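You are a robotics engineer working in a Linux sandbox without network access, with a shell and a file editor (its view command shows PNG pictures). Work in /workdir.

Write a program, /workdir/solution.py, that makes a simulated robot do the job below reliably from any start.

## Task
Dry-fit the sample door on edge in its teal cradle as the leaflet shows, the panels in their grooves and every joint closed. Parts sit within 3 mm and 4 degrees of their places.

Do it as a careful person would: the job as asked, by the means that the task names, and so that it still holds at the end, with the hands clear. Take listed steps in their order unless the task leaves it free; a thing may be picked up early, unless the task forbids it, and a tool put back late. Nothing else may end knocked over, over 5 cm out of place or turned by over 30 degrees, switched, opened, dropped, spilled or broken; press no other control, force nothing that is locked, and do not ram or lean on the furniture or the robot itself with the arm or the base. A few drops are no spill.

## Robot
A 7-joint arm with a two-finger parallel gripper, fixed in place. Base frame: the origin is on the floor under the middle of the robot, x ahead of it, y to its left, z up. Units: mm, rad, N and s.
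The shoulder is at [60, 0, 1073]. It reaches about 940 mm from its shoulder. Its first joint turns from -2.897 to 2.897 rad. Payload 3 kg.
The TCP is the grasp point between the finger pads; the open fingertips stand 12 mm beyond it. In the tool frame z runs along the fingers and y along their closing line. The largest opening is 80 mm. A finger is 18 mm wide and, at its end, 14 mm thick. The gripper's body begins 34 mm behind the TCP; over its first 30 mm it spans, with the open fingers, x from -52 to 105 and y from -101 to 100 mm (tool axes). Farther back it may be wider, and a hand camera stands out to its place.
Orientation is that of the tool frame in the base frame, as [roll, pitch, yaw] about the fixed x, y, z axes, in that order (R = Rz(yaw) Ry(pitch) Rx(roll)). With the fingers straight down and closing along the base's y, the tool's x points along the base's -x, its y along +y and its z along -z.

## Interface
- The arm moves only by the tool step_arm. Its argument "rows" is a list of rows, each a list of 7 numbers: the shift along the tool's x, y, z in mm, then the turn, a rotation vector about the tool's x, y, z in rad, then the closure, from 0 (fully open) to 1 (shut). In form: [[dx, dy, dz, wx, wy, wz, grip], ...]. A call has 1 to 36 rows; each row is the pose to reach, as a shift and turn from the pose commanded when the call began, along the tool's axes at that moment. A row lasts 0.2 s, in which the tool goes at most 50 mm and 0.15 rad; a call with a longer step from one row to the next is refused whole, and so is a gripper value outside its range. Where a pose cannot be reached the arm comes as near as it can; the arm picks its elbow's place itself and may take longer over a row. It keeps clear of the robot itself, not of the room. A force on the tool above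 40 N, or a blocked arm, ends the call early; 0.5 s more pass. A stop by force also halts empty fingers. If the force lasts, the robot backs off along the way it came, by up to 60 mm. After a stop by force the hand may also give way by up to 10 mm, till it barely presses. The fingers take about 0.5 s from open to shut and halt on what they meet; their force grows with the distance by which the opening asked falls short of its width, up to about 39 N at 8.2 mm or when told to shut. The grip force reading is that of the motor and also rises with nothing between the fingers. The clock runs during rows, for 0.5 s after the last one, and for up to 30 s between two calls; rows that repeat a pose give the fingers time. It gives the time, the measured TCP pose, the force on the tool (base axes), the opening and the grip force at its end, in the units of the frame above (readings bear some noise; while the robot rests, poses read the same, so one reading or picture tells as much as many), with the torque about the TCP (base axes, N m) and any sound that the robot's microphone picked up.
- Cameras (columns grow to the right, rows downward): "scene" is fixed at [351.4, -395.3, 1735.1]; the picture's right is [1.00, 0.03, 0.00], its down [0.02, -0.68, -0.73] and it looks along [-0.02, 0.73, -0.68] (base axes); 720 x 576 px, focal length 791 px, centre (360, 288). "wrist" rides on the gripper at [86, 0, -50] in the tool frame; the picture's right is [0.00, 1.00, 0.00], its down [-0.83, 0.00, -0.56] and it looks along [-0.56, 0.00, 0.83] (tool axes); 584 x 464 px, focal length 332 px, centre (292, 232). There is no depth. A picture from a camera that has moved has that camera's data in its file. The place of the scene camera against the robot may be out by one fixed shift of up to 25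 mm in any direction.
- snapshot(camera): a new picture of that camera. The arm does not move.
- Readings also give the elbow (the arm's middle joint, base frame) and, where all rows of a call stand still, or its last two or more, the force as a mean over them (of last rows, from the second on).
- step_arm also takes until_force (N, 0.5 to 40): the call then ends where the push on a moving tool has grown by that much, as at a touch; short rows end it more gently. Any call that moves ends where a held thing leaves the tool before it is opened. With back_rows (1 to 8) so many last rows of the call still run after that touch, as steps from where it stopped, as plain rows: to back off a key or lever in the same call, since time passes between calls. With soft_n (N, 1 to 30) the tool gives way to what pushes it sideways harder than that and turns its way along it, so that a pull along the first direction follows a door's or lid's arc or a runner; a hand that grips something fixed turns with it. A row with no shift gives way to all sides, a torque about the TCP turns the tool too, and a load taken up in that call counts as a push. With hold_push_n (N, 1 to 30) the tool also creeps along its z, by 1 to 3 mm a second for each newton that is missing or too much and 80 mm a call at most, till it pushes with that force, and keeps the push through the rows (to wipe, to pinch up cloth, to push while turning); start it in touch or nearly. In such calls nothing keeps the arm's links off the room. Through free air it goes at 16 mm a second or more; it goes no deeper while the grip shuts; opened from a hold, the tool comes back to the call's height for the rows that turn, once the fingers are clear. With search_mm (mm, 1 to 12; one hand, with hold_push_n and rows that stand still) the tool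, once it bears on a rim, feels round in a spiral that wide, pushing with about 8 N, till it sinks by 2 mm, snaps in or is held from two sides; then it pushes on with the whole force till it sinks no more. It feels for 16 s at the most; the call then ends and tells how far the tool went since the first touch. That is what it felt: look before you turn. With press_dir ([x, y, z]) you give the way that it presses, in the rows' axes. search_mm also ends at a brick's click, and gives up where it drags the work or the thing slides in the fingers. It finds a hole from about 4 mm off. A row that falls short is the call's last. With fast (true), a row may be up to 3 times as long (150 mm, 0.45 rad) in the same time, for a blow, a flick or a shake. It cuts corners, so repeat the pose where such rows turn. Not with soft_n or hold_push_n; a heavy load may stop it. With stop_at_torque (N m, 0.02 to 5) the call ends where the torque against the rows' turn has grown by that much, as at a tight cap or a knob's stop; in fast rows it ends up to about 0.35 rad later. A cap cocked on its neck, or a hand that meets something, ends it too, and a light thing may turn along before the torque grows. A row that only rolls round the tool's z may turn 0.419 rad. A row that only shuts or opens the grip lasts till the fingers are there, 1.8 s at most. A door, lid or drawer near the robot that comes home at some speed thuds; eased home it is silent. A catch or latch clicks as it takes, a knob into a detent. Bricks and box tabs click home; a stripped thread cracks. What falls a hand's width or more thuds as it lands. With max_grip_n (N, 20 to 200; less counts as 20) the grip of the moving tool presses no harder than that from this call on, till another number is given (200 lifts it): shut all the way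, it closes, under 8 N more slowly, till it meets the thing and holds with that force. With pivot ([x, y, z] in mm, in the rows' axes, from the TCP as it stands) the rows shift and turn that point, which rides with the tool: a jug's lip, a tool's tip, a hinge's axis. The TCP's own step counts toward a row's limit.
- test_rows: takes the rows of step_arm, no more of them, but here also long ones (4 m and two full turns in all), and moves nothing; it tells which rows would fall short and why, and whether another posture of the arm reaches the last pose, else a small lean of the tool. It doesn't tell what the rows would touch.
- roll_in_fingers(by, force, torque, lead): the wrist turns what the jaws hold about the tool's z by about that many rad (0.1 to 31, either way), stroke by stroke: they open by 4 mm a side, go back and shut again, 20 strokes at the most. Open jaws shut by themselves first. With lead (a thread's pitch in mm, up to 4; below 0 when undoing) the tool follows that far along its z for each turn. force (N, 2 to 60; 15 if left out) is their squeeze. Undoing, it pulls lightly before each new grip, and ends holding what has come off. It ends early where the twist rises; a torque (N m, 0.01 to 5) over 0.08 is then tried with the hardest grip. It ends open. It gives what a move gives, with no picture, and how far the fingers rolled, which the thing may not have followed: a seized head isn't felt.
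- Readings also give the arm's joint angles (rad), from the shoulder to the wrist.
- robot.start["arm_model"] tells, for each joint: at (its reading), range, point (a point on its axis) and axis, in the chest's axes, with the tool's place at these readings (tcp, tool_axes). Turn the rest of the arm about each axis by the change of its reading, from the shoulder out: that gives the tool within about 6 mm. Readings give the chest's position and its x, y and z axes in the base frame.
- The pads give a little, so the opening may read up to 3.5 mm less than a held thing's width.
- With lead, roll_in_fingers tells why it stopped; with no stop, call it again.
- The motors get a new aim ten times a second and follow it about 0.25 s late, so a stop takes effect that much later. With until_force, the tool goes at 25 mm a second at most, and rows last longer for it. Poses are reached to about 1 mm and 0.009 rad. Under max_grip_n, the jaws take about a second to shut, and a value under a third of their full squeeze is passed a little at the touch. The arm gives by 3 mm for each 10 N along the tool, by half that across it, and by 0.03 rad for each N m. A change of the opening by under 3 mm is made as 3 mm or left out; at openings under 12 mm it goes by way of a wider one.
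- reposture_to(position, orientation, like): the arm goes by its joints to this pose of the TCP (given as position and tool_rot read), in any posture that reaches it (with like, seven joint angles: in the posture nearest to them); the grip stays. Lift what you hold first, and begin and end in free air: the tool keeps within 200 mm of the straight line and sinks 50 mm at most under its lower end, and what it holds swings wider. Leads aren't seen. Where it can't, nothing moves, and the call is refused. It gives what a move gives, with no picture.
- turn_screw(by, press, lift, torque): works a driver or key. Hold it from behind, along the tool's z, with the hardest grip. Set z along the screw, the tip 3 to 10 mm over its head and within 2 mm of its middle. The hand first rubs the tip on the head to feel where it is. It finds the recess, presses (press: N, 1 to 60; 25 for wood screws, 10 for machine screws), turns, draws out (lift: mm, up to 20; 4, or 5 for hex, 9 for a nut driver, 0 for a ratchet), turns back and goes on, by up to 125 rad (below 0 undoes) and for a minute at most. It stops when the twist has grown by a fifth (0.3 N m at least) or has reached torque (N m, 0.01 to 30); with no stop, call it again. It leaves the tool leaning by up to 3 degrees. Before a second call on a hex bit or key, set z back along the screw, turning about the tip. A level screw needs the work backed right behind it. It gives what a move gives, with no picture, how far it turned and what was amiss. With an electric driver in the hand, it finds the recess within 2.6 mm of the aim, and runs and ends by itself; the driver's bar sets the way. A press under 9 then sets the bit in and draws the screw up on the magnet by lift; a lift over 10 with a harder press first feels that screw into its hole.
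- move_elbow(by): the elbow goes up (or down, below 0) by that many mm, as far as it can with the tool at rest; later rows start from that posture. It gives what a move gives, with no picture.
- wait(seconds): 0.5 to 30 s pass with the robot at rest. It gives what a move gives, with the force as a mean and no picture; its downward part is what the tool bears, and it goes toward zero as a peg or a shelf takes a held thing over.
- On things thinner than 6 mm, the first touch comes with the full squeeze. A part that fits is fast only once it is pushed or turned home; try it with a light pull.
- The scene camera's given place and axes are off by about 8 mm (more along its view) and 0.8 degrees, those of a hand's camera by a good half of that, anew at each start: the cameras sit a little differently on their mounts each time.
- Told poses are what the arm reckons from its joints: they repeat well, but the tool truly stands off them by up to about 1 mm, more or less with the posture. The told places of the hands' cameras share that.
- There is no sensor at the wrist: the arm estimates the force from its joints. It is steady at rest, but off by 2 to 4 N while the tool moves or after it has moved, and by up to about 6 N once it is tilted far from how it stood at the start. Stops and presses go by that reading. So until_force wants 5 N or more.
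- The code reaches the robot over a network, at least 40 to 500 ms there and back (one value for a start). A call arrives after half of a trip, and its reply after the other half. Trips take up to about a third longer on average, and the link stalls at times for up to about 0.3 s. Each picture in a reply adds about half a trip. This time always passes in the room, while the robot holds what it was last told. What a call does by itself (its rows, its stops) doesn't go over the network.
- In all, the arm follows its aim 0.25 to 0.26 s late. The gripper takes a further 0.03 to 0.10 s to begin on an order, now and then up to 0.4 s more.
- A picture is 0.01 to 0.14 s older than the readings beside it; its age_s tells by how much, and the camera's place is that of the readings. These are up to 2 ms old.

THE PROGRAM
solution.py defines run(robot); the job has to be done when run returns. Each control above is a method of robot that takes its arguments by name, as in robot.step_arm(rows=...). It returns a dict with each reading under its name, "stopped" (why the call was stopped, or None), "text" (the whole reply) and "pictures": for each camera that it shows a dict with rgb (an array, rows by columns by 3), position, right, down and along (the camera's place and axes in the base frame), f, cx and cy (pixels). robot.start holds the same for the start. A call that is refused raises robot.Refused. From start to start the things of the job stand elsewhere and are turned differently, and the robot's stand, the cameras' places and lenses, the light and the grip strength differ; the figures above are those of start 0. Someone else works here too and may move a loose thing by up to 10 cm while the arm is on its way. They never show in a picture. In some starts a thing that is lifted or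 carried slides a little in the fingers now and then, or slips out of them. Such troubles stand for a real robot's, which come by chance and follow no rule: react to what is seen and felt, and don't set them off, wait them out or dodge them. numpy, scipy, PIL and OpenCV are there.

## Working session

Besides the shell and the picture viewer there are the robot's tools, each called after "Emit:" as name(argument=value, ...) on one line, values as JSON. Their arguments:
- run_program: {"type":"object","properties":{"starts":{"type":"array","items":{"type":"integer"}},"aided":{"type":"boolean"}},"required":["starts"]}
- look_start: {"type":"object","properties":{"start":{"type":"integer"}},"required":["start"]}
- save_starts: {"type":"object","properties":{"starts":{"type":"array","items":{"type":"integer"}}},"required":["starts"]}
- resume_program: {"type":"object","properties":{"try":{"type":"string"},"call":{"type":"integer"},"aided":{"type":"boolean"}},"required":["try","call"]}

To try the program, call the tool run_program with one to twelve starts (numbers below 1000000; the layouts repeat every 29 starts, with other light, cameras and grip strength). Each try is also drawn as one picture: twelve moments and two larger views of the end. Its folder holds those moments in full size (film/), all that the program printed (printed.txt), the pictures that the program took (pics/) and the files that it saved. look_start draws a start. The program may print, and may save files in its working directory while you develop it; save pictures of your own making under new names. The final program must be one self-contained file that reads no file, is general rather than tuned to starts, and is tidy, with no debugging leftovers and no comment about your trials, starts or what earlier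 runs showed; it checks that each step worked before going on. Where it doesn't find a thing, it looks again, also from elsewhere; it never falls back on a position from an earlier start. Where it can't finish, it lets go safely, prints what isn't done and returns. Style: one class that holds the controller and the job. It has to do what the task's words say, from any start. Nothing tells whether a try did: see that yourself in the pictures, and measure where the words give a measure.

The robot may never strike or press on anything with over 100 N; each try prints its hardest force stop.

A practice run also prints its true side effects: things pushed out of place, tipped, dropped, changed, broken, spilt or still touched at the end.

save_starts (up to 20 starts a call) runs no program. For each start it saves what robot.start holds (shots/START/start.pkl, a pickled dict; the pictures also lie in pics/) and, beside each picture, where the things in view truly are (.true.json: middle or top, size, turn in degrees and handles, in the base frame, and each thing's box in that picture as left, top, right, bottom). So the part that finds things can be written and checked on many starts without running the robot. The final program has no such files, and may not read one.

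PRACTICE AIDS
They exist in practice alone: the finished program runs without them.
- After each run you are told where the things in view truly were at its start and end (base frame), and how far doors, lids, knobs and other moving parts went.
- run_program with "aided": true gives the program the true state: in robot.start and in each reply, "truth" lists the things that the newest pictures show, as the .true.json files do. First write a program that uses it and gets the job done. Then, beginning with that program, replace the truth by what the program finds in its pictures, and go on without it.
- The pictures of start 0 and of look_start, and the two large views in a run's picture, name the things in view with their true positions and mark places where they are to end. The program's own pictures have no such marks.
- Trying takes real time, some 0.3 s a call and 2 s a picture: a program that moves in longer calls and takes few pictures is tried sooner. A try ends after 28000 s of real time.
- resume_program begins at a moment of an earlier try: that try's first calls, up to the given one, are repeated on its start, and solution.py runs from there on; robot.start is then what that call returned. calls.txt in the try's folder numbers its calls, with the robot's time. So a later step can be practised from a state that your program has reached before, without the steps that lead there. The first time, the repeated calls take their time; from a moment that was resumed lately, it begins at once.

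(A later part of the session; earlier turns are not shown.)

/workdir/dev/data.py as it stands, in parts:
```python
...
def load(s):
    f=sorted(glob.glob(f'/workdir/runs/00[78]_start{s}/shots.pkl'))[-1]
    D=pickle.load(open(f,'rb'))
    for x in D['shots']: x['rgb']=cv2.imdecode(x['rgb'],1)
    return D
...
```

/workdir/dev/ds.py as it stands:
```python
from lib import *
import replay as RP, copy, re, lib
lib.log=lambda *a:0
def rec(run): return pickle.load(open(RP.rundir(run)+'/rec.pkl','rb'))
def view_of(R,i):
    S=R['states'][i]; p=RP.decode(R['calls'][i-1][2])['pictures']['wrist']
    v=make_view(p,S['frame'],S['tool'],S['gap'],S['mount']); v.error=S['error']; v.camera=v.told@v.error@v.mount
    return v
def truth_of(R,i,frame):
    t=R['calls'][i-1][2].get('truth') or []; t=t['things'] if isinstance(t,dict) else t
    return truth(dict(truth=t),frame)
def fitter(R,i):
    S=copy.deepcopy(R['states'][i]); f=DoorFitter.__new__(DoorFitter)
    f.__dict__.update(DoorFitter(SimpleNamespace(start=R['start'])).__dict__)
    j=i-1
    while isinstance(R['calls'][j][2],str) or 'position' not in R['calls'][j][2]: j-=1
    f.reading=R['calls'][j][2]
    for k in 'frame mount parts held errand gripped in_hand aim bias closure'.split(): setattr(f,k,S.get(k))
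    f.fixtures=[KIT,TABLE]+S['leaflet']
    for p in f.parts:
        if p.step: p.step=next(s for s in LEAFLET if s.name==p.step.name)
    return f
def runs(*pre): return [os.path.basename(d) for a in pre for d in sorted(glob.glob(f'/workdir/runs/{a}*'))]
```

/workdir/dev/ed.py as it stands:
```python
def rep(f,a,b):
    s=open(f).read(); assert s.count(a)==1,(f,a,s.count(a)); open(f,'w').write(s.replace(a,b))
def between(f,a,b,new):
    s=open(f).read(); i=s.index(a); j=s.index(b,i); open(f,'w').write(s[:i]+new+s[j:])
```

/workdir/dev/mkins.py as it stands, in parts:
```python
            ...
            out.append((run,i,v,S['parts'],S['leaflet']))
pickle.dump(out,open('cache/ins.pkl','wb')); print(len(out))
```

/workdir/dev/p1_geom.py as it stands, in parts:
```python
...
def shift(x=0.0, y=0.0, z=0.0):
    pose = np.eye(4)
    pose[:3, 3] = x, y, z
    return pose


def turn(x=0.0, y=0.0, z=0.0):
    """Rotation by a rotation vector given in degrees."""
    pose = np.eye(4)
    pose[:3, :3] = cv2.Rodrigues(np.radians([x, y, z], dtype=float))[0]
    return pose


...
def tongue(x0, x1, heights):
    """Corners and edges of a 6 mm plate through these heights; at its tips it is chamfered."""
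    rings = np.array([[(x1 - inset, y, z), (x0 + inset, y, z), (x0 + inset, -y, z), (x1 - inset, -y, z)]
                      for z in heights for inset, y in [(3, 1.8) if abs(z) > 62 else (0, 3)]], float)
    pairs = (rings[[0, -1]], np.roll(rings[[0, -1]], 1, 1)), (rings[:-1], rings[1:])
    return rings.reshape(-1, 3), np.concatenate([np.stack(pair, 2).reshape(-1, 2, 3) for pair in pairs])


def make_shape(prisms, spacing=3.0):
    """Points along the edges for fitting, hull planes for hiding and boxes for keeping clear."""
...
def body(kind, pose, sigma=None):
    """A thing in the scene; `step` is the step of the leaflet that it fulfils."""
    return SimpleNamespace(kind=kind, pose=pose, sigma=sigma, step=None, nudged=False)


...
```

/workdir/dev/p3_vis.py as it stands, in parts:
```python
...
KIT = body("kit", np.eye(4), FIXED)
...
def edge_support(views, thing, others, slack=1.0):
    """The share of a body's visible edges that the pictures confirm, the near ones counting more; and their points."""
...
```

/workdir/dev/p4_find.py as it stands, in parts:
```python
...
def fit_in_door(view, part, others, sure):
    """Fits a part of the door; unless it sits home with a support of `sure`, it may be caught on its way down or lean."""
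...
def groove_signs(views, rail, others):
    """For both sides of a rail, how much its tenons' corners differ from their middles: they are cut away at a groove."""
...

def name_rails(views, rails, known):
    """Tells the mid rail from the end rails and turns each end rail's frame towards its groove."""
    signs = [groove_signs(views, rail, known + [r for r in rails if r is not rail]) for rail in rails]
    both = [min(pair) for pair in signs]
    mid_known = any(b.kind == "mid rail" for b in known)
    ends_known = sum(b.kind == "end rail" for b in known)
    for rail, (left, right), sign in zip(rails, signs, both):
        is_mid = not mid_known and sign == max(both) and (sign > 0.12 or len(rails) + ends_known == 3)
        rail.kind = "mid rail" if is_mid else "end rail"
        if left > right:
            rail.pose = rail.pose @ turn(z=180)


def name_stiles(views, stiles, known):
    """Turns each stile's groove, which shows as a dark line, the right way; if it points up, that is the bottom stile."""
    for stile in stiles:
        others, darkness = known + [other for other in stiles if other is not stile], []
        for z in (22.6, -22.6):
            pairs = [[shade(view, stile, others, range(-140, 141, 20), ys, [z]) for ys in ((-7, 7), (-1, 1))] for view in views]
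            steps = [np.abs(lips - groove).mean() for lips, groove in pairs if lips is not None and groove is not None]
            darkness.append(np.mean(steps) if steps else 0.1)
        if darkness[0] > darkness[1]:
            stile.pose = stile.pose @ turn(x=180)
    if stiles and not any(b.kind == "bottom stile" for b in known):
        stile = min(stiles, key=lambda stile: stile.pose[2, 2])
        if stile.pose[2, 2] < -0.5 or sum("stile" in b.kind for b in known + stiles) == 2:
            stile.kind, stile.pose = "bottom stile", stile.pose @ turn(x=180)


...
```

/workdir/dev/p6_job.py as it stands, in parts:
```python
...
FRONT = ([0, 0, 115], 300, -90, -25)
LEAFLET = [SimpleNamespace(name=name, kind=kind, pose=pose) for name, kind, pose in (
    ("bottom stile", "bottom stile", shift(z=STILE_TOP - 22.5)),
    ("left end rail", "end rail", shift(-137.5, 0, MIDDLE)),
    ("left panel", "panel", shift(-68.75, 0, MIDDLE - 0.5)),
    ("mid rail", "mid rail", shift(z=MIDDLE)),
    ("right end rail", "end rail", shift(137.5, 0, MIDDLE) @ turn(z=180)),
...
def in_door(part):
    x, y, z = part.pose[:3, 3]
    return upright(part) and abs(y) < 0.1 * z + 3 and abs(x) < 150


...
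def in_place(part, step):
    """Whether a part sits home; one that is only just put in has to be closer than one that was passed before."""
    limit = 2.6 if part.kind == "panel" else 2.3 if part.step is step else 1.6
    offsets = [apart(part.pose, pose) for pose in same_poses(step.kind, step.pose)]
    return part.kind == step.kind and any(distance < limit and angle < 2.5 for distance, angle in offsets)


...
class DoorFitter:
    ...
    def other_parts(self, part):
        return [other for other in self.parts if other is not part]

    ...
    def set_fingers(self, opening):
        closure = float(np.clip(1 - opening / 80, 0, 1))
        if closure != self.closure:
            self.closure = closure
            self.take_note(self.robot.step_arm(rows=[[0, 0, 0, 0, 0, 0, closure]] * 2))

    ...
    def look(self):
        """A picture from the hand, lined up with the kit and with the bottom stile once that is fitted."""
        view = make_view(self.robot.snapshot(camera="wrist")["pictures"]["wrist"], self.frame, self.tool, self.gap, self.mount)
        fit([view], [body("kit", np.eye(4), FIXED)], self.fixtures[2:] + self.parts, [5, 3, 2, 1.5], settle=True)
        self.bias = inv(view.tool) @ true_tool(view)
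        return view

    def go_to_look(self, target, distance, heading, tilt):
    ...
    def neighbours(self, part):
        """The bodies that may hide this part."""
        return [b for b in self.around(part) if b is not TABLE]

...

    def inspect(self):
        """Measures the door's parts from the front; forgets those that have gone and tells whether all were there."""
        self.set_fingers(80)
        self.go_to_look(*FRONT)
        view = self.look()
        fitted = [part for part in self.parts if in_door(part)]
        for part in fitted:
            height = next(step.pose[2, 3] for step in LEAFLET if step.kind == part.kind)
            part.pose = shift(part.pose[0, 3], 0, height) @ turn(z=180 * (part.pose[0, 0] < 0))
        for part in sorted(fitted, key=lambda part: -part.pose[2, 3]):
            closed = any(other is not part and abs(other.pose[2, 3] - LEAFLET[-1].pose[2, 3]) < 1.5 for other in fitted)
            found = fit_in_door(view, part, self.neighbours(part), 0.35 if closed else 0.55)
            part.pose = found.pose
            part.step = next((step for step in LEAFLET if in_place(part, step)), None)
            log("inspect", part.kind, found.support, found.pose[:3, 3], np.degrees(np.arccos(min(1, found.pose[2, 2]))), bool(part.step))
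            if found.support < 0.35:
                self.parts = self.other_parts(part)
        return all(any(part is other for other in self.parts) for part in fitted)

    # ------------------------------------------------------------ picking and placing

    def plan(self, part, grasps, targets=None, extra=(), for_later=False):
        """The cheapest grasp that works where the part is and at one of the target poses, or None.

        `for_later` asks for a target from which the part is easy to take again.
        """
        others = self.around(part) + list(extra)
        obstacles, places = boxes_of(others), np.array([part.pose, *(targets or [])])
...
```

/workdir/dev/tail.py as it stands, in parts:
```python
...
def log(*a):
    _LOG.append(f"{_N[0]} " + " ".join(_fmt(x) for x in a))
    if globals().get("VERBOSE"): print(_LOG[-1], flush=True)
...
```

```bash
cd /workdir/dev && cat > t65.py <<'E'
from ds import *
D=pickle.load(open('cache/ins.pkl','rb'))
rows=[]
def sides(x0,x1): # tenon top part only
    return make_shape([tongue(x0,x1,(55,61.5,64.5))],1.0)
for run,i,v,parts,leaf in D:
    v=copy.copy(v); v.image=v.image.astype(np.float32)
    for p in parts:
        if 'rail' not in p.kind or not in_door(p): continue
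        others=[KIT]+leaf+[q for q in parts if q is not p]
        pose=shift(p.pose[0,3],0,110)@turn(z=180*(p.pose[0,0]<0))
        f=fit_in_door(v,body(p.kind,pose),others,.55)
        if f.support<.45: continue
        hyp=[('end rail',f.pose),('end rail',f.pose@turn(z=180)),('mid rail',f.pose)]
        s=[edge_support([v],body(k,q),others)[0] for k,q in hyp]
        g=groove_signs([v],body('rail',f.pose),others)
        rows.append((run,i,p.kind,f.pose[0,3],*s,*g))
pickle.dump(rows,open('cache/insrows.pkl','wb'))
E
timeout 570 python t65.py; python - <<'E'
import pickle,numpy as np
np.set_printoptions(precision=2,suppress=True,linewidth=200)
rows=pickle.load(open('/workdir/dev/cache/insrows.pkl','rb'))
for kind in ('end rail','mid rail'):
  for lo,hi in ((-200,-100),(-100,30),(30,100),(100,200)):
    r=[x for x in rows if x[2]==kind and lo<x[3]<hi]
    if not r: continue
    a=np.array([x[4:] for x in r]); own=a[:,0] if kind=='end rail' else a[:,2]
    print(kind,lo,hi,len(r))
    q=[0,1,5,50,95,99,100]
    if kind=='end rail': print('  own-flip',np.percentile(own-a[:,1],q),'own-mid',np.percentile(own-a[:,2],q))
    else: print('  own-best end',np.percentile(own-a[:,:2].max(1),q))
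    print('  signs',np.percentile(a[:,3],q),np.percentile(a[:,4],q))
for x in rows:
    if x[2]=='end rail' and (x[4]<x[5]+.01): print(x[:3],np.array(x[3:]))
E
```

```text
end rail -200 -100 419
  own-flip [-0.06 -0.05 -0.04 -0.02  0.11  0.2   0.22] own-mid [0.   0.   0.01 0.02 0.03 0.17 0.19]
  signs [0.   0.   0.   0.01 0.03 0.03 0.04] [0.1  0.1  0.1  0.1  0.38 0.45 0.48]
end rail 100 200 142
  own-flip [-0.2  -0.02 -0.    0.05  0.14  0.19  0.21] own-mid [-0.04 -0.    0.    0.01  0.03  0.17  0.17]
  signs [0.   0.   0.   0.01 0.04 0.04 0.25] [0.01 0.1  0.13 0.16 0.38 0.42 0.46]
mid rail -100 30 218
  own-best end [-0.02 -0.01 -0.    0.02  0.03  0.03  0.04]
  signs [0.1  0.1  0.1  0.13 0.39 0.42 0.45] [0.1  0.1  0.1  0.23 0.42 0.44 0.45]
mid rail 30 100 66
  own-best end [-0.04 -0.03 -0.02  0.01  0.02  0.03  0.03]
  signs [0.24 0.25 0.29 0.34 0.5  0.52 0.54] [0.3  0.32 0.33 0.46 0.53 0.55 0.56]
('019_start101', 103, 'end rail') [-137.61    0.69    0.73    0.68    0.02    0.1 ]
('019_start101', 129, 'end rail') [-137.61    0.7     0.72    0.69    0.02    0.13]
('019_start101', 151, 'end rail') [-137.62    0.68    0.72    0.67    0.03    0.1 ]
('019_start101', 179, 'end rail') [-137.55    0.72    0.73    0.71    0.03    0.12]
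('019_start101', 222, 'end rail') [-137.66    0.67    0.68    0.65    0.02    0.1 ]
('019_start102', 127, 'end rail') [-137.9     0.68    0.71    0.66    0.02    0.11]
('019_start102', 194, 'end rail') [-137.93    0.7     0.71    0.68    0.01    0.11]
('019_start102', 216, 'end rail') [-137.84    0.71    0.74    0.69    0.02    0.1 ]
('019_start102', 241, 'end rail') [-137.85    0.67    0.68    0.65    0.01    0.1 ]
('019_start102', 263, 'end rail') [-137.97    0.69    0.71    0.67    0.02    0.12]
('019_start103', 126, 'end rail') [-137.96    0.74    0.74    0.72    0.01    0.11]
('019_start103', 218, 'end rail') [-138.03    0.65    0.67    0.63    0.01    0.1 ]
('019_start103', 269, 'end rail') [-137.96    0.73    0.75    0.71    0.01    0.1 ]
('019_start103', 291, 'end rail') [-137.91    0.73    0.76    0.72    0.01    0.1 ]
('019_start104', 128, 'end rail') [-138.01    0.63    0.66    0.6     0.01    0.12]
('019_start104', 185, 'end rail') [-138.01    0.65    0.69    0.64    0.02    0.1 ]
('019_start104', 220, 'end rail') [-138.03    0.65    0.69    0.62    0.02    0.11]
('019_start104', 267, 'end rail') [-138.07    0.63    0.66    0.61    0.02    0.12]
('019_start104', 294, 'end rail') [-138.03    0.62    0.66    0.6     0.01    0.12]
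('019_start104', 315, 'end rail') [-138.05    0.65    0.68    0.63    0.02    0.11]
('019_start104', 358, 'end rail') [-137.81    0.65    0.67    0.62    0.01    0.1 ]
('019_start104', 358, 'end rail') [137.92   0.61   0.6    0.61   0.02   0.15]
('019_start104', 361, 'end rail') [-137.76    0.6     0.63    0.57    0.02    0.1 ]
('019_start105', 137, 'end rail') [-137.8     0.65    0.7     0.64    0.01    0.12]
('019_start105', 164, 'end rail') [-137.86    0.64    0.67    0.63    0.01    0.12]
('019_start105', 186, 'end rail') [-138.01    0.63    0.65    0.6     0.01    0.1 ]
('019_start105', 229, 'end rail') [-137.88    0.66    0.7     0.64    0.01    0.12]
('019_start105', 295, 'end rail') [-137.94    0.65    0.69    0.63    0.01    0.12]
('019_start105', 317, 'end rail') [-137.92    0.64    0.66    0.62    0.01    0.1 ]
('019_start106', 148, 'end rail') [-138.05    0.67    0.67    0.65    0.01    0.12]
('019_start106', 170, 'end rail') [-138.16    0.65    0.66    0.63    0.01    0.12]
('019_start106', 196, 'end rail') [-138.05    0.62    0.64    0.59    0.01    0.12]
('019_start106', 218, 'end rail') [137.32   0.68   0.68   0.66   0.03   0.13]
('019_start106', 218, 'end rail') [-138.13    0.65    0.67    0.64    0.01    0.12]
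('019_start107', 169, 'end rail') [-138.21    0.61    0.63    0.59    0.04    0.11]
('019_start107', 193, 'end rail') [-138.04    0.67    0.69    0.65    0.03    0.1 ]
('019_start107', 215, 'end rail') [-138.14    0.67    0.7     0.65    0.03    0.12]
('019_start107', 240, 'end rail') [-138.05    0.66    0.69    0.65    0.02    0.11]
('019_start107', 262, 'end rail') [-138.14    0.66    0.67    0.63    0.03    0.11]
('019_start108', 127, 'end rail') [-138.16    0.45    0.47    0.44    0.      0.13]
('019_start108', 153, 'end rail') [-138.11    0.51    0.54    0.5     0.01    0.1 ]
('019_start108', 175, 'end rail') [-138.1     0.48    0.5     0.46    0.01    0.1 ]
('019_start108', 200, 'end rail') [-137.9     0.55    0.59    0.54    0.01    0.13]
('019_start108', 222, 'end rail') [137.25   0.57   0.58   0.57   0.04   0.15]
('019_start108', 222, 'end rail') [-137.76    0.54    0.59    0.52    0.01    0.1 ]
('019_start109', 104, 'end rail') [-137.94    0.6     0.62    0.57    0.01    0.12]
('019_start109', 131, 'end rail') [-137.93    0.6     0.64    0.58    0.01    0.1 ]
('019_start109', 153, 'end rail') [-137.95    0.59    0.62    0.57    0.01    0.1 ]
('019_start109', 178, 'end rail') [-138.1     0.58    0.62    0.56    0.02    0.1 ]
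('019_start109', 200, 'end rail') [137.53   0.49   0.49   0.47   0.01   0.14]
('019_start109', 200, 'end rail') [-137.89    0.59    0.62    0.57    0.02    0.1 ]
('019_start110', 163, 'end rail') [-138.1     0.69    0.72    0.68    0.01    0.1 ]
('019_start110', 191, 'end rail') [-138.01    0.66    0.69    0.64    0.02    0.1 ]
('019_start110', 213, 'end rail') [-138.05    0.63    0.65    0.61    0.01    0.1 ]
('019_start110', 239, 'end rail') [-138.21    0.66    0.68    0.63    0.01    0.1 ]
('019_start110', 268, 'end rail') [-137.97    0.68    0.71    0.67    0.01    0.11]
('019_start110', 311, 'end rail') [-138.12    0.69    0.73    0.68    0.02    0.1 ]
('019_start111', 175, 'end rail') [-138.07    0.61    0.66    0.6     0.03    0.1 ]
('019_start111', 200, 'end rail') [-137.87    0.64    0.68    0.62    0.01    0.1 ]
('019_start111', 223, 'end rail') [-137.99    0.62    0.68    0.61    0.02    0.1 ]
('019_start111', 248, 'end rail') [-138.05    0.64    0.68    0.62    0.01    0.1 ]
('019_start111', 275, 'end rail') [-137.89    0.59    0.64    0.58    0.02    0.1 ]
('019_start111', 297, 'end rail') [-138.1     0.61    0.66    0.6     0.01    0.1 ]
('019_start111', 297, 'end rail') [137.46   0.6    0.6    0.58   0.03   0.14]
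('019_start111', 361, 'end rail') [-138.01    0.63    0.68    0.62    0.02    0.1 ]
('019_start111', 361, 'end rail') [137.73   0.55   0.55   0.54   0.03   0.13]
('022_start112', 175, 'end rail') [-137.81    0.58    0.63    0.56    0.01    0.12]
('022_start112', 200, 'end rail') [-137.88    0.59    0.63    0.57    0.02    0.12]
('022_start112', 222, 'end rail') [-137.82    0.61    0.64    0.59    0.01    0.1 ]
('022_start112', 237, 'end rail') [-137.84    0.59    0.62    0.57    0.01    0.12]
('022_start112', 299, 'end rail') [-137.83    0.51    0.54    0.49    0.02    0.11]
('022_start112', 321, 'end rail') [-137.76    0.56    0.59    0.54    0.02    0.11]
('022_start112', 321, 'end rail') [137.27   0.48   0.48   0.47   0.02   0.16]
('022_start113', 122, 'end rail') [-137.73    0.66    0.68    0.63    0.      0.1 ]
('022_start113', 148, 'end rail') [-137.83    0.61    0.65    0.59    0.01    0.1 ]
('022_start113', 170, 'end rail') [-137.69    0.66    0.7     0.64    0.      0.1 ]
('022_start113', 194, 'end rail') [-137.6     0.66    0.7     0.64    0.      0.1 ]
('022_start113', 216, 'end rail') [-137.5     0.67    0.7     0.64    0.      0.1 ]
('022_start114', 102, 'end rail') [-138.2     0.64    0.66    0.61    0.02    0.11]
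('022_start114', 128, 'end rail') [-138.22    0.62    0.65    0.61    0.01    0.1 ]
('022_start114', 150, 'end rail') [-138.18    0.62    0.65    0.61    0.02    0.1 ]
('022_start114', 174, 'end rail') [-138.19    0.65    0.67    0.62    0.02    0.11]
('022_start114', 202, 'end rail') [-138.16    0.62    0.64    0.61    0.01    0.1 ]
('022_start114', 245, 'end rail') [-138.01    0.62    0.66    0.61    0.02    0.1 ]
('022_start115', 101, 'end rail') [-137.96    0.46    0.48    0.45    0.01    0.12]
('022_start115', 127, 'end rail') [-137.88    0.48    0.5     0.46    0.01    0.12]
('022_start115', 149, 'end rail') [-138.      0.53    0.56    0.52    0.01    0.12]
('022_start115', 199, 'end rail') [-138.03    0.48    0.51    0.47    0.01    0.12]
('022_start115', 221, 'end rail') [-137.93    0.5     0.54    0.5     0.      0.12]
('022_start116', 105, 'end rail') [-138.17    0.66    0.7     0.64    0.01    0.1 ]
('022_start116', 129, 'end rail') [-138.12    0.58    0.6     0.57    0.01    0.13]
('022_start116', 151, 'end rail') [-137.87    0.62    0.63    0.61    0.01    0.1 ]
('022_start116', 174, 'end rail') [-138.1     0.64    0.67    0.62    0.01    0.1 ]
('022_start116', 196, 'end rail') [-137.96    0.57    0.58    0.55    0.01    0.1 ]
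('022_start117', 100, 'end rail') [-137.87    0.67    0.7     0.65    0.01    0.15]
('022_start117', 142, 'end rail') [-137.84    0.67    0.69    0.65    0.02    0.16]
('022_start117', 164, 'end rail') [-138.1     0.64    0.65    0.62    0.01    0.15]
('022_start117', 213, 'end rail') [-138.11    0.69    0.69    0.66    0.02    0.1 ]
('022_start117', 233, 'end rail') [-138.1     0.66    0.67    0.63    0.01    0.14]
('022_start117', 255, 'end rail') [-138.09    0.71    0.74    0.7     0.01    0.1 ]
('022_start118', 102, 'end rail') [-137.27    0.7     0.71    0.69    0.01    0.12]
('022_start118', 151, 'end rail') [-137.36    0.69    0.71    0.66    0.01    0.1 ]
('022_start118', 173, 'end rail') [-137.44    0.69    0.7     0.66    0.02    0.1 ]
('022_start118', 198, 'end rail') [-137.28    0.7     0.71    0.68    0.01    0.13]
('022_start118', 220, 'end rail') [-137.25    0.7     0.72    0.68    0.01    0.1 ]
('022_start119', 97, 'end rail') [-137.95    0.66    0.68    0.64    0.02    0.12]
('022_start119', 120, 'end rail') [-137.84    0.73    0.76    0.72    0.02    0.1 ]
('022_start119', 142, 'end rail') [-137.96    0.73    0.77    0.71    0.02    0.1 ]
('022_start119', 192, 'end rail') [-137.9     0.65    0.68    0.64    0.02    0.1 ]
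('022_start119', 214, 'end rail') [-137.95    0.7     0.72    0.69    0.02    0.12]
('022_start120', 210, 'end rail') [-137.73    0.69    0.7     0.67    0.01    0.1 ]
('022_start121', 101, 'end rail') [-138.19    0.67    0.7     0.66    0.01    0.1 ]
('022_start121', 150, 'end rail') [-137.94    0.71    0.74    0.69    0.01    0.1 ]
('022_start121', 172, 'end rail') [-137.97    0.71    0.73    0.69    0.01    0.1 ]
('022_start121', 223, 'end rail') [-138.      0.7     0.73    0.68    0.01    0.1 ]
('022_start121', 245, 'end rail') [-138.02    0.69    0.73    0.68    0.01    0.1 ]
('022_start122', 171, 'end rail') [-138.16    0.66    0.68    0.64    0.01    0.11]
('022_start122', 201, 'end rail') [-138.08    0.64    0.66    0.62    0.01    0.12]
('022_start122', 223, 'end rail') [-138.18    0.66    0.68    0.64    0.01    0.11]
('022_start122', 248, 'end rail') [-138.19    0.65    0.66    0.63    0.02    0.1 ]
('022_start122', 270, 'end rail') [-138.15    0.68    0.7     0.67    0.01    0.11]
('022_start123', 149, 'end rail') [-138.01    0.58    0.6     0.56    0.01    0.11]
('022_start123', 174, 'end rail') [-137.95    0.59    0.62    0.57    0.01    0.1 ]
('022_start123', 196, 'end rail') [-137.88    0.59    0.61    0.57    0.01    0.1 ]
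('022_start123', 219, 'end rail') [-138.03    0.61    0.64    0.59    0.01    0.1 ]
('022_start123', 241, 'end rail') [-137.96    0.58    0.61    0.56    0.01    0.1 ]
('025_start148', 99, 'end rail') [-137.98    0.68    0.7     0.65    0.02    0.1 ]
('025_start148', 122, 'end rail') [-137.89    0.69    0.72    0.66    0.02    0.1 ]
('025_start148', 144, 'end rail') [-138.01    0.67    0.69    0.64    0.02    0.1 ]
('025_start148', 194, 'end rail') [-137.85    0.69    0.72    0.67    0.02    0.1 ]
('025_start148', 216, 'end rail') [-138.23    0.67    0.69    0.65    0.02    0.1 ]
('025_start149', 97, 'end rail') [-138.04    0.61    0.63    0.59    0.01    0.1 ]
('025_start149', 122, 'end rail') [-137.96    0.65    0.67    0.62    0.01    0.1 ]
('025_start149', 144, 'end rail') [-138.17    0.61    0.62    0.58    0.01    0.13]
('025_start149', 189, 'end rail') [-138.01    0.61    0.64    0.59    0.01    0.1 ]
('025_start149', 211, 'end rail') [136.09   0.65   0.66   0.64   0.02   0.14]
('025_start149', 211, 'end rail') [-138.08    0.64    0.69    0.63    0.01    0.1 ]
('025_start150', 99, 'end rail') [-137.96    0.66    0.68    0.63    0.01    0.11]
('025_start150', 123, 'end rail') [-138.05    0.7     0.71    0.66    0.02    0.1 ]
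('025_start150', 148, 'end rail') [-138.      0.65    0.68    0.62    0.01    0.1 ]
('025_start150', 170, 'end rail') [-137.91    0.71    0.71    0.68    0.01    0.1 ]
('025_start150', 219, 'end rail') [-138.02    0.7     0.72    0.68    0.01    0.1 ]
('025_start150', 241, 'end rail') [-138.      0.68    0.7     0.65    0.01    0.1 ]
('025_start151', 165, 'end rail') [-137.36    0.69    0.71    0.68    0.02    0.11]
('025_start151', 192, 'end rail') [-137.33    0.67    0.7     0.65    0.02    0.1 ]
('025_start151', 214, 'end rail') [-137.34    0.68    0.73    0.67    0.02    0.1 ]
('025_start151', 237, 'end rail') [-137.31    0.68    0.71    0.66    0.02    0.1 ]
('025_start151', 259, 'end rail') [-137.3     0.73    0.76    0.72    0.02    0.1 ]
('025_start152', 162, 'end rail') [-138.3     0.64    0.66    0.63    0.      0.13]
('025_start152', 189, 'end rail') [-138.14    0.65    0.65    0.63    0.01    0.12]
('025_start152', 211, 'end rail') [-138.22    0.56    0.57    0.54    0.01    0.1 ]
('025_start152', 233, 'end rail') [-138.35    0.65    0.66    0.62    0.01    0.1 ]
('025_start152', 255, 'end rail') [-138.21    0.66    0.67    0.64    0.      0.13]
('025_start153', 122, 'end rail') [-138.07    0.69    0.68    0.67    0.01    0.13]
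('025_start153', 168, 'end rail') [-138.02    0.66    0.69    0.64    0.01    0.1 ]
('025_start153', 218, 'end rail') [-137.92    0.61    0.61    0.59    0.02    0.1 ]
('025_start153', 302, 'end rail') [-137.99    0.72    0.74    0.71    0.02    0.1 ]
('025_start154', 122, 'end rail') [-137.71    0.62    0.67    0.6     0.01    0.12]
('025_start154', 146, 'end rail') [-138.02    0.6     0.62    0.57    0.01    0.1 ]
('025_start154', 168, 'end rail') [-137.76    0.64    0.67    0.63    0.01    0.12]
('025_start154', 192, 'end rail') [-137.71    0.64    0.67    0.62    0.01    0.1 ]
('025_start154', 214, 'end rail') [-137.65    0.63    0.66    0.61    0.01    0.12]
('025_start154', 214, 'end rail') [137.38   0.59   0.6    0.58   0.01   0.15]
('025_start155', 193, 'end rail') [-137.98    0.68    0.69    0.67    0.02    0.1 ]
('025_start155', 215, 'end rail') [-137.91    0.65    0.65    0.63    0.02    0.1 ]
('025_start155', 267, 'end rail') [-137.89    0.69    0.71    0.67    0.02    0.1 ]
('025_start155', 289, 'end rail') [-137.83    0.57    0.6     0.55    0.02    0.11]
('025_start156', 109, 'end rail') [-137.42    0.66    0.7     0.64    0.02    0.11]
('025_start156', 136, 'end rail') [-137.79    0.63    0.66    0.61    0.03    0.1 ]
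('025_start156', 158, 'end rail') [-137.42    0.64    0.66    0.62    0.02    0.11]
('025_start156', 271, 'end rail') [-137.51    0.69    0.73    0.68    0.02    0.1 ]
< truncated lines 184-197 >
...  0.65   0.64   0.01   0.15]
('026_start156', 208, 'end rail') [-137.81    0.63    0.66    0.61    0.      0.1 ]
('026_start156', 235, 'end rail') [-137.71    0.65    0.67    0.63    0.01    0.12]
('026_start156', 257, 'end rail') [-137.69    0.65    0.67    0.63    0.      0.1 ]
('026_start156', 281, 'end rail') [-137.65    0.65    0.68    0.63    0.      0.1 ]
('026_start156', 303, 'end rail') [-137.71    0.67    0.69    0.64    0.01    0.13]
('026_start160', 149, 'end rail') [-138.1     0.71    0.74    0.7     0.02    0.11]
('026_start160', 174, 'end rail') [-137.94    0.74    0.74    0.72    0.03    0.1 ]
('026_start160', 196, 'end rail') [-137.92    0.71    0.72    0.69    0.02    0.1 ]
('026_start160', 218, 'end rail') [-137.97    0.73    0.73    0.72    0.02    0.1 ]
('026_start160', 241, 'end rail') [-138.      0.75    0.75    0.74    0.03    0.1 ]
('026_start160', 263, 'end rail') [-137.94    0.7     0.71    0.69    0.02    0.1 ]
('026_start160', 622, 'end rail') [-138.02    0.72    0.74    0.7     0.02    0.11]
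('026_start161', 99, 'end rail') [-137.75    0.71    0.74    0.7     0.02    0.1 ]
('026_start161', 149, 'end rail') [-137.76    0.71    0.73    0.69    0.01    0.1 ]
('026_start161', 171, 'end rail') [-137.74    0.73    0.75    0.71    0.01    0.1 ]
('026_start161', 234, 'end rail') [-137.64    0.71    0.72    0.69    0.02    0.1 ]
('026_start161', 256, 'end rail') [-137.71    0.64    0.66    0.63    0.01    0.1 ]
('026_start162', 123, 'end rail') [-138.      0.67    0.69    0.65    0.01    0.11]
('026_start162', 149, 'end rail') [-137.95    0.65    0.67    0.63    0.01    0.1 ]
('026_start162', 171, 'end rail') [-137.97    0.66    0.67    0.63    0.01    0.1 ]
('026_start162', 198, 'end rail') [-137.85    0.67    0.68    0.65    0.02    0.1 ]
('026_start162', 240, 'end rail') [-137.79    0.7     0.72    0.68    0.01    0.1 ]
('026_start163', 103, 'end rail') [-137.78    0.53    0.57    0.52    0.01    0.12]
('026_start163', 126, 'end rail') [-137.8     0.51    0.55    0.5     0.01    0.1 ]
('026_start163', 148, 'end rail') [-137.6     0.51    0.55    0.49    0.01    0.1 ]
('026_start163', 199, 'end rail') [-137.61    0.5     0.54    0.47    0.01    0.1 ]
('026_start163', 221, 'end rail') [137.17   0.47   0.49   0.46   0.02   0.14]
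('026_start163', 221, 'end rail') [-137.62    0.53    0.56    0.5     0.01    0.1 ]
('026_start164', 119, 'end rail') [-137.63    0.62    0.65    0.61    0.01    0.13]
('026_start164', 146, 'end rail') [-137.47    0.65    0.68    0.62    0.02    0.1 ]
('026_start164', 168, 'end rail') [-137.97    0.55    0.57    0.53    0.02    0.1 ]
('026_start164', 195, 'end rail') [-137.71    0.63    0.68    0.62    0.01    0.1 ]
('026_start164', 237, 'end rail') [-137.58    0.66    0.69    0.65    0.02    0.12]
('026_start164', 495, 'end rail') [137.87   0.64   0.65   0.63   0.01   0.16]
('026_start164', 495, 'end rail') [-137.71    0.55    0.57    0.53    0.01    0.1 ]
('026_start165', 165, 'end rail') [-137.94    0.67    0.69    0.65    0.01    0.1 ]
('026_start165', 187, 'end rail') [-137.91    0.68    0.68    0.65    0.01    0.1 ]
('026_start165', 210, 'end rail') [-137.89    0.64    0.65    0.62    0.01    0.1 ]
('026_start165', 232, 'end rail') [-137.88    0.68    0.69    0.67    0.01    0.1 ]
('026_start165', 336, 'end rail') [-137.92    0.69    0.7     0.67    0.01    0.13]
('026_start166', 122, 'end rail') [-138.24    0.62    0.66    0.6     0.      0.13]
('026_start166', 145, 'end rail') [-138.3     0.67    0.69    0.64    0.01    0.1 ]
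('026_start166', 182, 'end rail') [-138.19    0.65    0.68    0.63    0.01    0.1 ]
('026_start166', 208, 'end rail') [-138.12    0.62    0.65    0.6     0.01    0.1 ]
('026_start166', 230, 'end rail') [136.8    0.59   0.59   0.56   0.03   0.14]
('026_start166', 230, 'end rail') [-138.25    0.65    0.67    0.62    0.01    0.1 ]
('026_start166', 397, 'end rail') [136.83   0.56   0.57   0.53   0.03   0.15]
('026_start166', 397, 'end rail') [-138.04    0.61    0.67    0.6     0.      0.1 ]
('026_start167', 99, 'end rail') [-138.07    0.63    0.65    0.61    0.02    0.11]
('026_start167', 121, 'end rail') [-138.04    0.65    0.67    0.62    0.03    0.1 ]
('026_start167', 143, 'end rail') [-138.19    0.52    0.53    0.5     0.02    0.1 ]
('026_start167', 183, 'end rail') [-138.2     0.59    0.6     0.57    0.02    0.1 ]
('026_start167', 208, 'end rail') [-138.26    0.61    0.61    0.6     0.02    0.1 ]
('026_start167', 230, 'end rail') [-138.19    0.62    0.66    0.6     0.02    0.1 ]
('026_start167', 230, 'end rail') [137.03   0.57   0.56   0.56   0.02   0.16]
('026_start167', 392, 'end rail') [-138.09    0.52    0.52    0.51    0.03    0.11]
('026_start168', 100, 'end rail') [-137.92    0.64    0.68    0.63    0.01    0.13]
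('026_start168', 213, 'end rail') [-137.93    0.63    0.67    0.61    0.      0.1 ]
('026_start168', 235, 'end rail') [-138.1     0.63    0.67    0.61    0.01    0.1 ]
('026_start168', 262, 'end rail') [-137.95    0.64    0.67    0.61    0.      0.1 ]
('026_start168', 284, 'end rail') [-137.99    0.6     0.63    0.57    0.01    0.1 ]
('026_start168', 284, 'end rail') [136.54   0.7    0.69   0.69   0.03   0.14]
('027_start169', 122, 'end rail') [-138.17    0.63    0.66    0.61    0.01    0.11]
('027_start169', 148, 'end rail') [-138.04    0.64    0.66    0.62    0.02    0.1 ]
('027_start169', 196, 'end rail') [-138.03    0.61    0.62    0.59    0.01    0.1 ]
('027_start169', 244, 'end rail') [-137.99    0.64    0.66    0.61    0.01    0.1 ]
('027_start169', 266, 'end rail') [-138.02    0.6     0.62    0.58    0.01    0.1 ]
('027_start169', 266, 'end rail') [136.9    0.58   0.57   0.56   0.02   0.14]
('027_start170', 120, 'end rail') [-137.86    0.77    0.77    0.74    0.01    0.1 ]
('027_start170', 145, 'end rail') [-137.84    0.76    0.77    0.73    0.01    0.1 ]
('027_start170', 167, 'end rail') [-137.95    0.71    0.71    0.68    0.01    0.1 ]
('027_start170', 219, 'end rail') [-137.94    0.72    0.75    0.7     0.01    0.1 ]
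('027_start170', 241, 'end rail') [136.59   0.64   0.63   0.62   0.01   0.16]
('027_start170', 241, 'end rail') [-137.83    0.71    0.74    0.68    0.01    0.1 ]
('027_start171', 119, 'end rail') [-137.98    0.63    0.62    0.62    0.01    0.1 ]
('027_start171', 145, 'end rail') [-137.65    0.71    0.71    0.69    0.01    0.13]
('027_start172', 100, 'end rail') [-137.72    0.59    0.63    0.58    0.02    0.12]
('027_start172', 127, 'end rail') [-137.8     0.54    0.57    0.53    0.02    0.1 ]
('027_start172', 149, 'end rail') [-138.11    0.55    0.57    0.53    0.02    0.1 ]
('027_start172', 199, 'end rail') [-137.79    0.55    0.55    0.53    0.03    0.1 ]
('027_start172', 221, 'end rail') [137.88   0.57   0.57   0.57   0.01   0.15]
('027_start172', 221, 'end rail') [-137.62    0.61    0.65    0.61    0.02    0.11]
('027_start173', 101, 'end rail') [-137.97    0.45    0.47    0.43    0.01    0.13]
('027_start173', 173, 'end rail') [-138.32    0.49    0.52    0.47    0.      0.1 ]
('027_start173', 220, 'end rail') [-137.9     0.49    0.51    0.46    0.      0.12]
('027_start173', 220, 'end rail') [137.21   0.52   0.52   0.5    0.01   0.15]
('027_start174', 104, 'end rail') [-138.07    0.55    0.58    0.53    0.01    0.14]
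('027_start174', 128, 'end rail') [-138.05    0.53    0.55    0.51    0.      0.12]
('027_start174', 150, 'end rail') [-138.13    0.53    0.55    0.51    0.01    0.12]
('027_start174', 173, 'end rail') [-137.86    0.6     0.64    0.59    0.01    0.12]
('027_start174', 195, 'end rail') [-137.88    0.63    0.66    0.61    0.02    0.12]
('027_start174', 195, 'end rail') [136.37   0.65   0.65   0.63   0.03   0.14]
('027_start175', 98, 'end rail') [-138.      0.66    0.71    0.63    0.      0.14]
('027_start175', 104, 'end rail') [-138.04    0.63    0.66    0.61    0.02    0.1 ]
('027_start175', 141, 'end rail') [-137.99    0.68    0.73    0.66    0.01    0.1 ]
('027_start175', 163, 'end rail') [-137.95    0.67    0.71    0.64    0.01    0.1 ]
('027_start175', 190, 'end rail') [-137.95    0.69    0.73    0.68    0.02    0.1 ]
('027_start175', 213, 'end rail') [-137.83    0.68    0.72    0.66    0.01    0.12]
('027_start175', 235, 'end rail') [-137.98    0.67    0.7     0.64    0.01    0.1 ]
('027_start176', 101, 'end rail') [-138.03    0.71    0.76    0.7     0.01    0.13]
('027_start176', 143, 'end rail') [-138.02    0.72    0.76    0.71    0.01    0.1 ]
('027_start176', 165, 'end rail') [-138.08    0.73    0.77    0.72    0.01    0.1 ]
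('027_start176', 190, 'end rail') [-138.06    0.71    0.75    0.7     0.01    0.1 ]
('027_start176', 212, 'end rail') [-138.04    0.72    0.74    0.69    0.02    0.1 ]
('027_start177', 102, 'end rail') [-138.28    0.6     0.62    0.58    0.02    0.12]
('027_start177', 373, 'end rail') [-138.22    0.61    0.63    0.6     0.03    0.1 ]
('027_start177', 395, 'end rail') [-138.25    0.65    0.66    0.64    0.03    0.11]
('027_start177', 447, 'end rail') [-138.29    0.61    0.63    0.59    0.03    0.1 ]
('027_start177', 469, 'end rail') [-138.27    0.6     0.63    0.58    0.02    0.12]
('027_start178', 97, 'end rail') [-137.93    0.57    0.6     0.55    0.01    0.12]
('027_start178', 122, 'end rail') [-137.96    0.55    0.56    0.52    0.01    0.1 ]
('027_start178', 144, 'end rail') [-137.94    0.59    0.61    0.57    0.01    0.1 ]
('027_start178', 189, 'end rail') [-138.01    0.64    0.67    0.63    0.01    0.1 ]
('027_start178', 211, 'end rail') [137.47   0.64   0.63   0.62   0.02   0.14]
('027_start178', 211, 'end rail') [-137.91    0.55    0.56    0.53    0.01    0.1 ]
('027_start179', 98, 'end rail') [-137.87    0.68    0.71    0.65    0.01    0.1 ]
('027_start179', 147, 'end rail') [-137.86    0.6     0.62    0.57    0.01    0.1 ]
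('027_start179', 169, 'end rail') [-137.94    0.62    0.64    0.6     0.01    0.1 ]
('027_start179', 218, 'end rail') [-137.83    0.7     0.75    0.69    0.01    0.1 ]
('027_start179', 240, 'end rail') [-137.88    0.72    0.75    0.69    0.01    0.1 ]
('027_start180', 169, 'end rail') [-137.8     0.67    0.68    0.64    0.01    0.1 ]
('027_start180', 196, 'end rail') [-137.74    0.69    0.69    0.66    0.02    0.11]
('027_start180', 218, 'end rail') [-137.83    0.71    0.72    0.68    0.01    0.1 ]
('027_start180', 243, 'end rail') [-137.77    0.71    0.73    0.69    0.02    0.1 ]
('027_start180', 265, 'end rail') [-137.78    0.7     0.7     0.68    0.01    0.11]
('027_start180', 265, 'end rail') [136.19   0.76   0.77   0.76   0.01   0.15]
('028_start181', 173, 'end rail') [-137.89    0.68    0.7     0.66    0.01    0.12]
('028_start181', 200, 'end rail') [-137.85    0.62    0.63    0.59    0.01    0.12]
('028_start181', 222, 'end rail') [-137.73    0.67    0.68    0.64    0.01    0.12]
('028_start181', 247, 'end rail') [-137.66    0.63    0.64    0.61    0.01    0.12]
('028_start181', 269, 'end rail') [-137.67    0.57    0.59    0.55    0.01    0.12]
('028_start182', 120, 'end rail') [-137.62    0.75    0.76    0.73    0.01    0.11]
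('028_start183', 120, 'end rail') [-137.82    0.62    0.66    0.6     0.01    0.13]
('028_start183', 143, 'end rail') [-138.07    0.58    0.62    0.55    0.01    0.1 ]
('028_start183', 165, 'end rail') [-137.98    0.62    0.65    0.59    0.02    0.13]
('028_start183', 189, 'end rail') [-137.88    0.62    0.67    0.59    0.02    0.1 ]
('028_start183', 211, 'end rail') [-138.02    0.63    0.67    0.6     0.01    0.1 ]
('028_start183', 337, 'end rail') [-137.83    0.62    0.66    0.6     0.01    0.1 ]
('028_start183', 337, 'end rail') [137.12   0.61   0.6    0.59   0.     0.16]
('028_start184', 118, 'end rail') [-137.88    0.71    0.71    0.69    0.02    0.1 ]
('028_start184', 164, 'end rail') [-137.85    0.71    0.72    0.68    0.02    0.1 ]
('028_start184', 186, 'end rail') [-137.76    0.72    0.73    0.71    0.03    0.12]
('028_start184', 212, 'end rail') [-137.78    0.73    0.73    0.71    0.03    0.11]
('028_start184', 234, 'end rail') [-137.93    0.71    0.7     0.68    0.02    0.13]
('028_start185', 97, 'end rail') [-138.22    0.57    0.61    0.55    0.02    0.11]
('028_start185', 124, 'end rail') [-138.23    0.57    0.62    0.57    0.02    0.1 ]
('028_start185', 146, 'end rail') [-138.18    0.55    0.59    0.54    0.01    0.1 ]
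('028_start185', 169, 'end rail') [-138.09    0.53    0.56    0.51    0.02    0.1 ]
('028_start185', 191, 'end rail') [-138.19    0.56    0.6     0.55    0.01    0.1 ]
('028_start185', 191, 'end rail') [136.61   0.59   0.58   0.57   0.     0.15]
('028_start186', 187, 'end rail') [-138.03    0.52    0.54    0.5     0.01    0.11]
('028_start186', 212, 'end rail') [-138.09    0.56    0.58    0.55    0.01    0.11]
('028_start186', 260, 'end rail') [-137.93    0.56    0.61    0.56    0.02    0.11]
('028_start186', 287, 'end rail') [-137.95    0.52    0.55    0.51    0.01    0.1 ]
('028_start186', 309, 'end rail') [-138.      0.56    0.59    0.54    0.03    0.1 ]
('028_start186', 358, 'end rail') [-138.23    0.52    0.54    0.51    0.02    0.1 ]
('028_start186', 358, 'end rail') [137.63   0.61   0.63   0.6    0.03   0.14]
('028_start187', 151, 'end rail') [-137.79    0.63    0.65    0.6     0.02    0.12]
('028_start187', 178, 'end rail') [-137.72    0.62    0.64    0.59    0.02    0.1 ]
('028_start187', 200, 'end rail') [-137.98    0.72    0.74    0.69    0.01    0.1 ]
('028_start187', 249, 'end rail') [-137.92    0.68    0.71    0.66    0.02    0.1 ]
('028_start187', 271, 'end rail') [-137.96    0.69    0.73    0.67    0.01    0.13]
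('028_start188', 228, 'end rail') [-137.23    0.63    0.63    0.6     0.01    0.12]
('028_start188', 253, 'end rail') [-137.28    0.66    0.69    0.65    0.      0.1 ]
('028_start188', 275, 'end rail') [-137.38    0.67    0.71    0.66    0.02    0.1 ]
('028_start188', 353, 'end rail') [-137.21    0.69    0.73    0.68    0.01    0.1 ]
('028_start188', 353, 'end rail') [137.21   0.57   0.77   0.6    0.25   0.01]
('028_start189', 147, 'end rail') [-137.98    0.6     0.63    0.58    0.01    0.12]
('028_start189', 172, 'end rail') [-137.97    0.66    0.7     0.65    0.02    0.11]
('028_start189', 194, 'end rail') [-138.      0.7     0.72    0.68    0.01    0.12]
('028_start189', 216, 'end rail') [-138.      0.66    0.69    0.64    0.02    0.1 ]
('028_start189', 239, 'end rail') [-138.05    0.67    0.72    0.65    0.03    0.1 ]
('028_start189', 261, 'end rail') [-137.93    0.56    0.6     0.55    0.02    0.1 ]
('028_start190', 101, 'end rail') [-137.98    0.65    0.66    0.63    0.01    0.11]
('028_start190', 152, 'end rail') [-137.97    0.65    0.68    0.63    0.01    0.1 ]
('028_start190', 201, 'end rail') [-138.      0.67    0.7     0.66    0.01    0.1 ]
('028_start190', 253, 'end rail') [-138.12    0.67    0.69    0.66    0.      0.11]
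('028_start190', 275, 'end rail') [-138.08    0.64    0.68    0.63    0.      0.11]
('028_start190', 325, 'end rail') [-138.08    0.68    0.7     0.66    0.01    0.1 ]
```

```bash
cd /workdir/dev && python - <<'E'
from ed import *
rep('p4_find.py','''def name_rails(views, rails, known):''','''def misnamed(view, rail, others):
    """Whether a rail's tenons show its grooves elsewhere than they are thought to be."""
    left, right = groove_signs([view], rail, others)
    return right < 0.06 or (left < 0.06 if rail.kind == "mid rail" else left > 0.2)


def name_rails(views, rails, known):''')
rep('p6_job.py','''            if found.support < 0.35:
                self.parts''','''            if found.support < 0.35 or "rail" in part.kind and not closed and misnamed(view, part, self.neighbours(part)):
                self.parts''')
rep('p6_job.py','forgets those that have gone and tells whether all were there.','forgets those that are gone or mistaken and tells whether all were there.')
E
cat > t66.py <<'E'
from ds import *
k=int(sys.argv[1]); n=bad=0; lo=[];hi=[]
for run in runs('022','025','026','027','028')[k::2]:
    R=rec(run); ids=sorted(R['states']); groups=[]; cur=[]
    for i in ids:
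        if R['states'][i]['where'] in('<listcomp>','survey'): cur.append(i)
        elif cur: groups.append(cur); cur=[]
    seen=set()
    for g in groups:
        S=R['states'][g[0]]; rails=[p for p in S['parts'] if 'rail' in p.kind and in_door(p)]
        key=tuple(sorted((p.kind,round(p.pose[0,3]/20)) for p in S['parts'] if in_door(p)))
        if not rails or key in seen or any(p.kind=='top stile' and in_door(p) for p in S['parts']): continue
        seen.add(key); V=[view_of(R,i) for i in g[:5]]
        for r in rails:
            s=groove_signs(V,r,[KIT]+[p for p in S['parts'] if p is not r and in_door(p)]); n+=1
            ok=(min(s)>.12) if r.kind=='mid rail' else (s[0]<s[1] and s[0]<.12)
            if not ok: print(run,g[0],r.kind,round(r.pose[0,3]),np.round(s,2),[k for k,_ in key].count('panel'))
print(n)
E
(timeout 570 python t66.py 0 > k1.txt 2>&1 & timeout 570 python t66.py 1 > k2.txt 2>&1; wait); cat k1.txt k2.txt | head -40
```

```text
022_start112 239 end rail -138 [0.1 0.1] 1
025_start156 176 end rail -138 [0.1 0.1] 1
025_start156 313 end rail -138 [0.1 0.1] 2
025_start156 313 mid rail 0 [0.12 0.1 ] 2
025_start156 313 end rail 137 [0.1 0.1] 2
025_start158 243 end rail -138 [0.1 0.1] 1
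025_start158 418 end rail -138 [0.1 0.1] 1
025_start158 418 end rail 136 [0.1 0.1] 1
025_start158 418 mid rail 1 [0.1  0.24] 1
026_start156 126 end rail -138 [0.1 0.1] 0
026_start156 327 end rail -138 [0.1 0.1] 2
026_start156 327 mid rail 0 [0.13 0.1 ] 2
026_start156 327 end rail 137 [0.1 0.1] 2
026_start161 280 end rail -138 [0.1 0.1] 2
026_start161 280 mid rail 0 [0.13 0.1 ] 2
026_start161 280 end rail 137 [0.1 0.1] 2
026_start163 245 end rail 137 [0.1 0.1] 2
026_start163 245 end rail -138 [0.1 0.1] 2
026_start165 256 end rail -138 [0.1 0.1] 2
026_start165 256 mid rail 0 [0.13 0.1 ] 2
026_start165 256 end rail 137 [0.1 0.1] 2
026_start165 324 end rail -138 [0.1 0.1] 2
026_start165 324 end rail 137 [0.1 0.1] 2
026_start167 254 mid rail -1 [0.13 0.1 ] 2
026_start167 254 end rail -138 [0.1 0.1] 2
026_start167 254 end rail 137 [0.1 0.1] 2
026_start167 367 mid rail -1 [0.12 0.1 ] 2
026_start167 367 end rail -138 [0.1 0.1] 2
026_start167 367 end rail 137 [0.1 0.1] 2
027_start169 162 end rail -138 [0.1 0.1] 1
027_start175 106 end rail -138 [0.1 0.1] 1
027_start177 117 end rail -138 [0.1 0.1] 1
028_start181 294 mid rail -1 [0.13 0.1 ] 2
028_start181 294 end rail 137 [0.1 0.1] 2
028_start181 294 end rail -138 [0.1 0.1] 2
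028_start183 235 end rail -138 [0.1 0.1] 2
028_start183 235 mid rail -1 [0.14 0.1 ] 2
028_start183 235 end rail 137 [0.1 0.1] 2
028_start183 291 end rail -138 [0.1 0.1] 2
028_start183 291 mid rail -1 [0.13 0.1 ] 2
```

```bash
cd /workdir/dev && python - <<'E'
from ed import *
between('p4_find.py','def misnamed(','def name_rails','')
rep('p4_find.py','''def name_stiles(''','''def rename_rail(view, rail, others):
    """Corrects a rail's kind and facing where a close picture of its tenons leaves no doubt."""
    left, right = groove_signs([view], rail, others)
    if min(left, right) > 0.2:
        rail.kind = "mid rail"
    elif min(left, right) < 0.06 and max(left, right) > 0.12:
        rail.kind, rail.pose = "end rail", rail.pose @ turn(z=180 * (left > right))


def name_stiles(''')
between('p6_job.py','    def inspect(self):','    # ------------------------------------------------------------ picking','''    def inspect(self):
        """Measures the door's parts from the front, forgetting those that have gone; tells whether all were as thought."""
        self.set_fingers(80)
        self.go_to_look(*FRONT)
        view, expected = self.look(), [part.kind for part in self.parts]
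        fitted = [part for part in self.parts if in_door(part)]
        for part in fitted:
            height = next(step.pose[2, 3] for step in LEAFLET if step.kind == part.kind)
            part.pose = shift(part.pose[0, 3], 0, height) @ turn(z=180 * (part.pose[0, 0] < 0))
        for part in sorted(fitted, key=lambda part: -part.pose[2, 3]):
            closed = any(other is not part and abs(other.pose[2, 3] - LEAFLET[-1].pose[2, 3]) < 1.5 for other in fitted)
            found = fit_in_door(view, part, self.neighbours(part), 0.35 if closed else 0.55)
            part.pose = found.pose
            if found.support < 0.35:
                self.parts = self.other_parts(part)
            elif "rail" in part.kind and all(other.kind != "top stile" for other in fitted):
                rename_rail(view, part, self.neighbours(part))
            part.step = next((step for step in LEAFLET if in_place(part, step)), None)
            log("inspect", part.kind, found.support, found.pose[:3, 3], np.degrees(np.arccos(min(1, found.pose[2, 2]))), bool(part.step))
        return expected == [part.kind for part in self.parts]

''')
E
cat > t67.py <<'E'
from ds import *
D=pickle.load(open('cache/ins.pkl','rb'))
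n=miss=0
for run,i,v,parts,leaf in D:
    v=copy.copy(v); v.image=v.image.astype(np.float32)
    for p in parts:
        if 'rail' not in p.kind or not in_door(p): continue
        others=[KIT]+leaf+[q for q in parts if q is not p]
        pose=shift(p.pose[0,3],0,110)@turn(z=180*(p.pose[0,0]<0))
        f=fit_in_door(v,body(p.kind,pose),others,.55)
        if f.support<.35: continue
        b=body(p.kind,f.pose); rename_rail(v,b,others); n+=1
        if b.kind!=p.kind or b.pose[0,0]*f.pose[0,0]<0: print('changed',run,i,p.kind,b.kind,f.pose[:3,3],round(f.support,2),np.round(groove_signs([v],body('rail',f.pose),others),2))
        if not any(q.kind=='panel' and in_door(q) and abs(q.pose[0,3]-p.pose[0,3])<80 for q in parts):
            b=body('end rail',f.pose@turn(z=180)); rename_rail(v,b,others)
            if b.kind!=p.kind or p.kind=='end rail' and b.pose[0,0]*f.pose[0,0]<0: miss+=1; print('uncorrected',run,i,p.kind,np.round(groove_signs([v],body('rail',f.pose),others),2))
print(n,miss)
E
timeout 570 python t67.py | tail -20
```

```text
changed 028_start188 353 end rail end rail [137.21   0.07 109.99] 0.57 [0.25 0.01]
uncorrected 028_start188 353 end rail [0.25 0.01]
849 1
```

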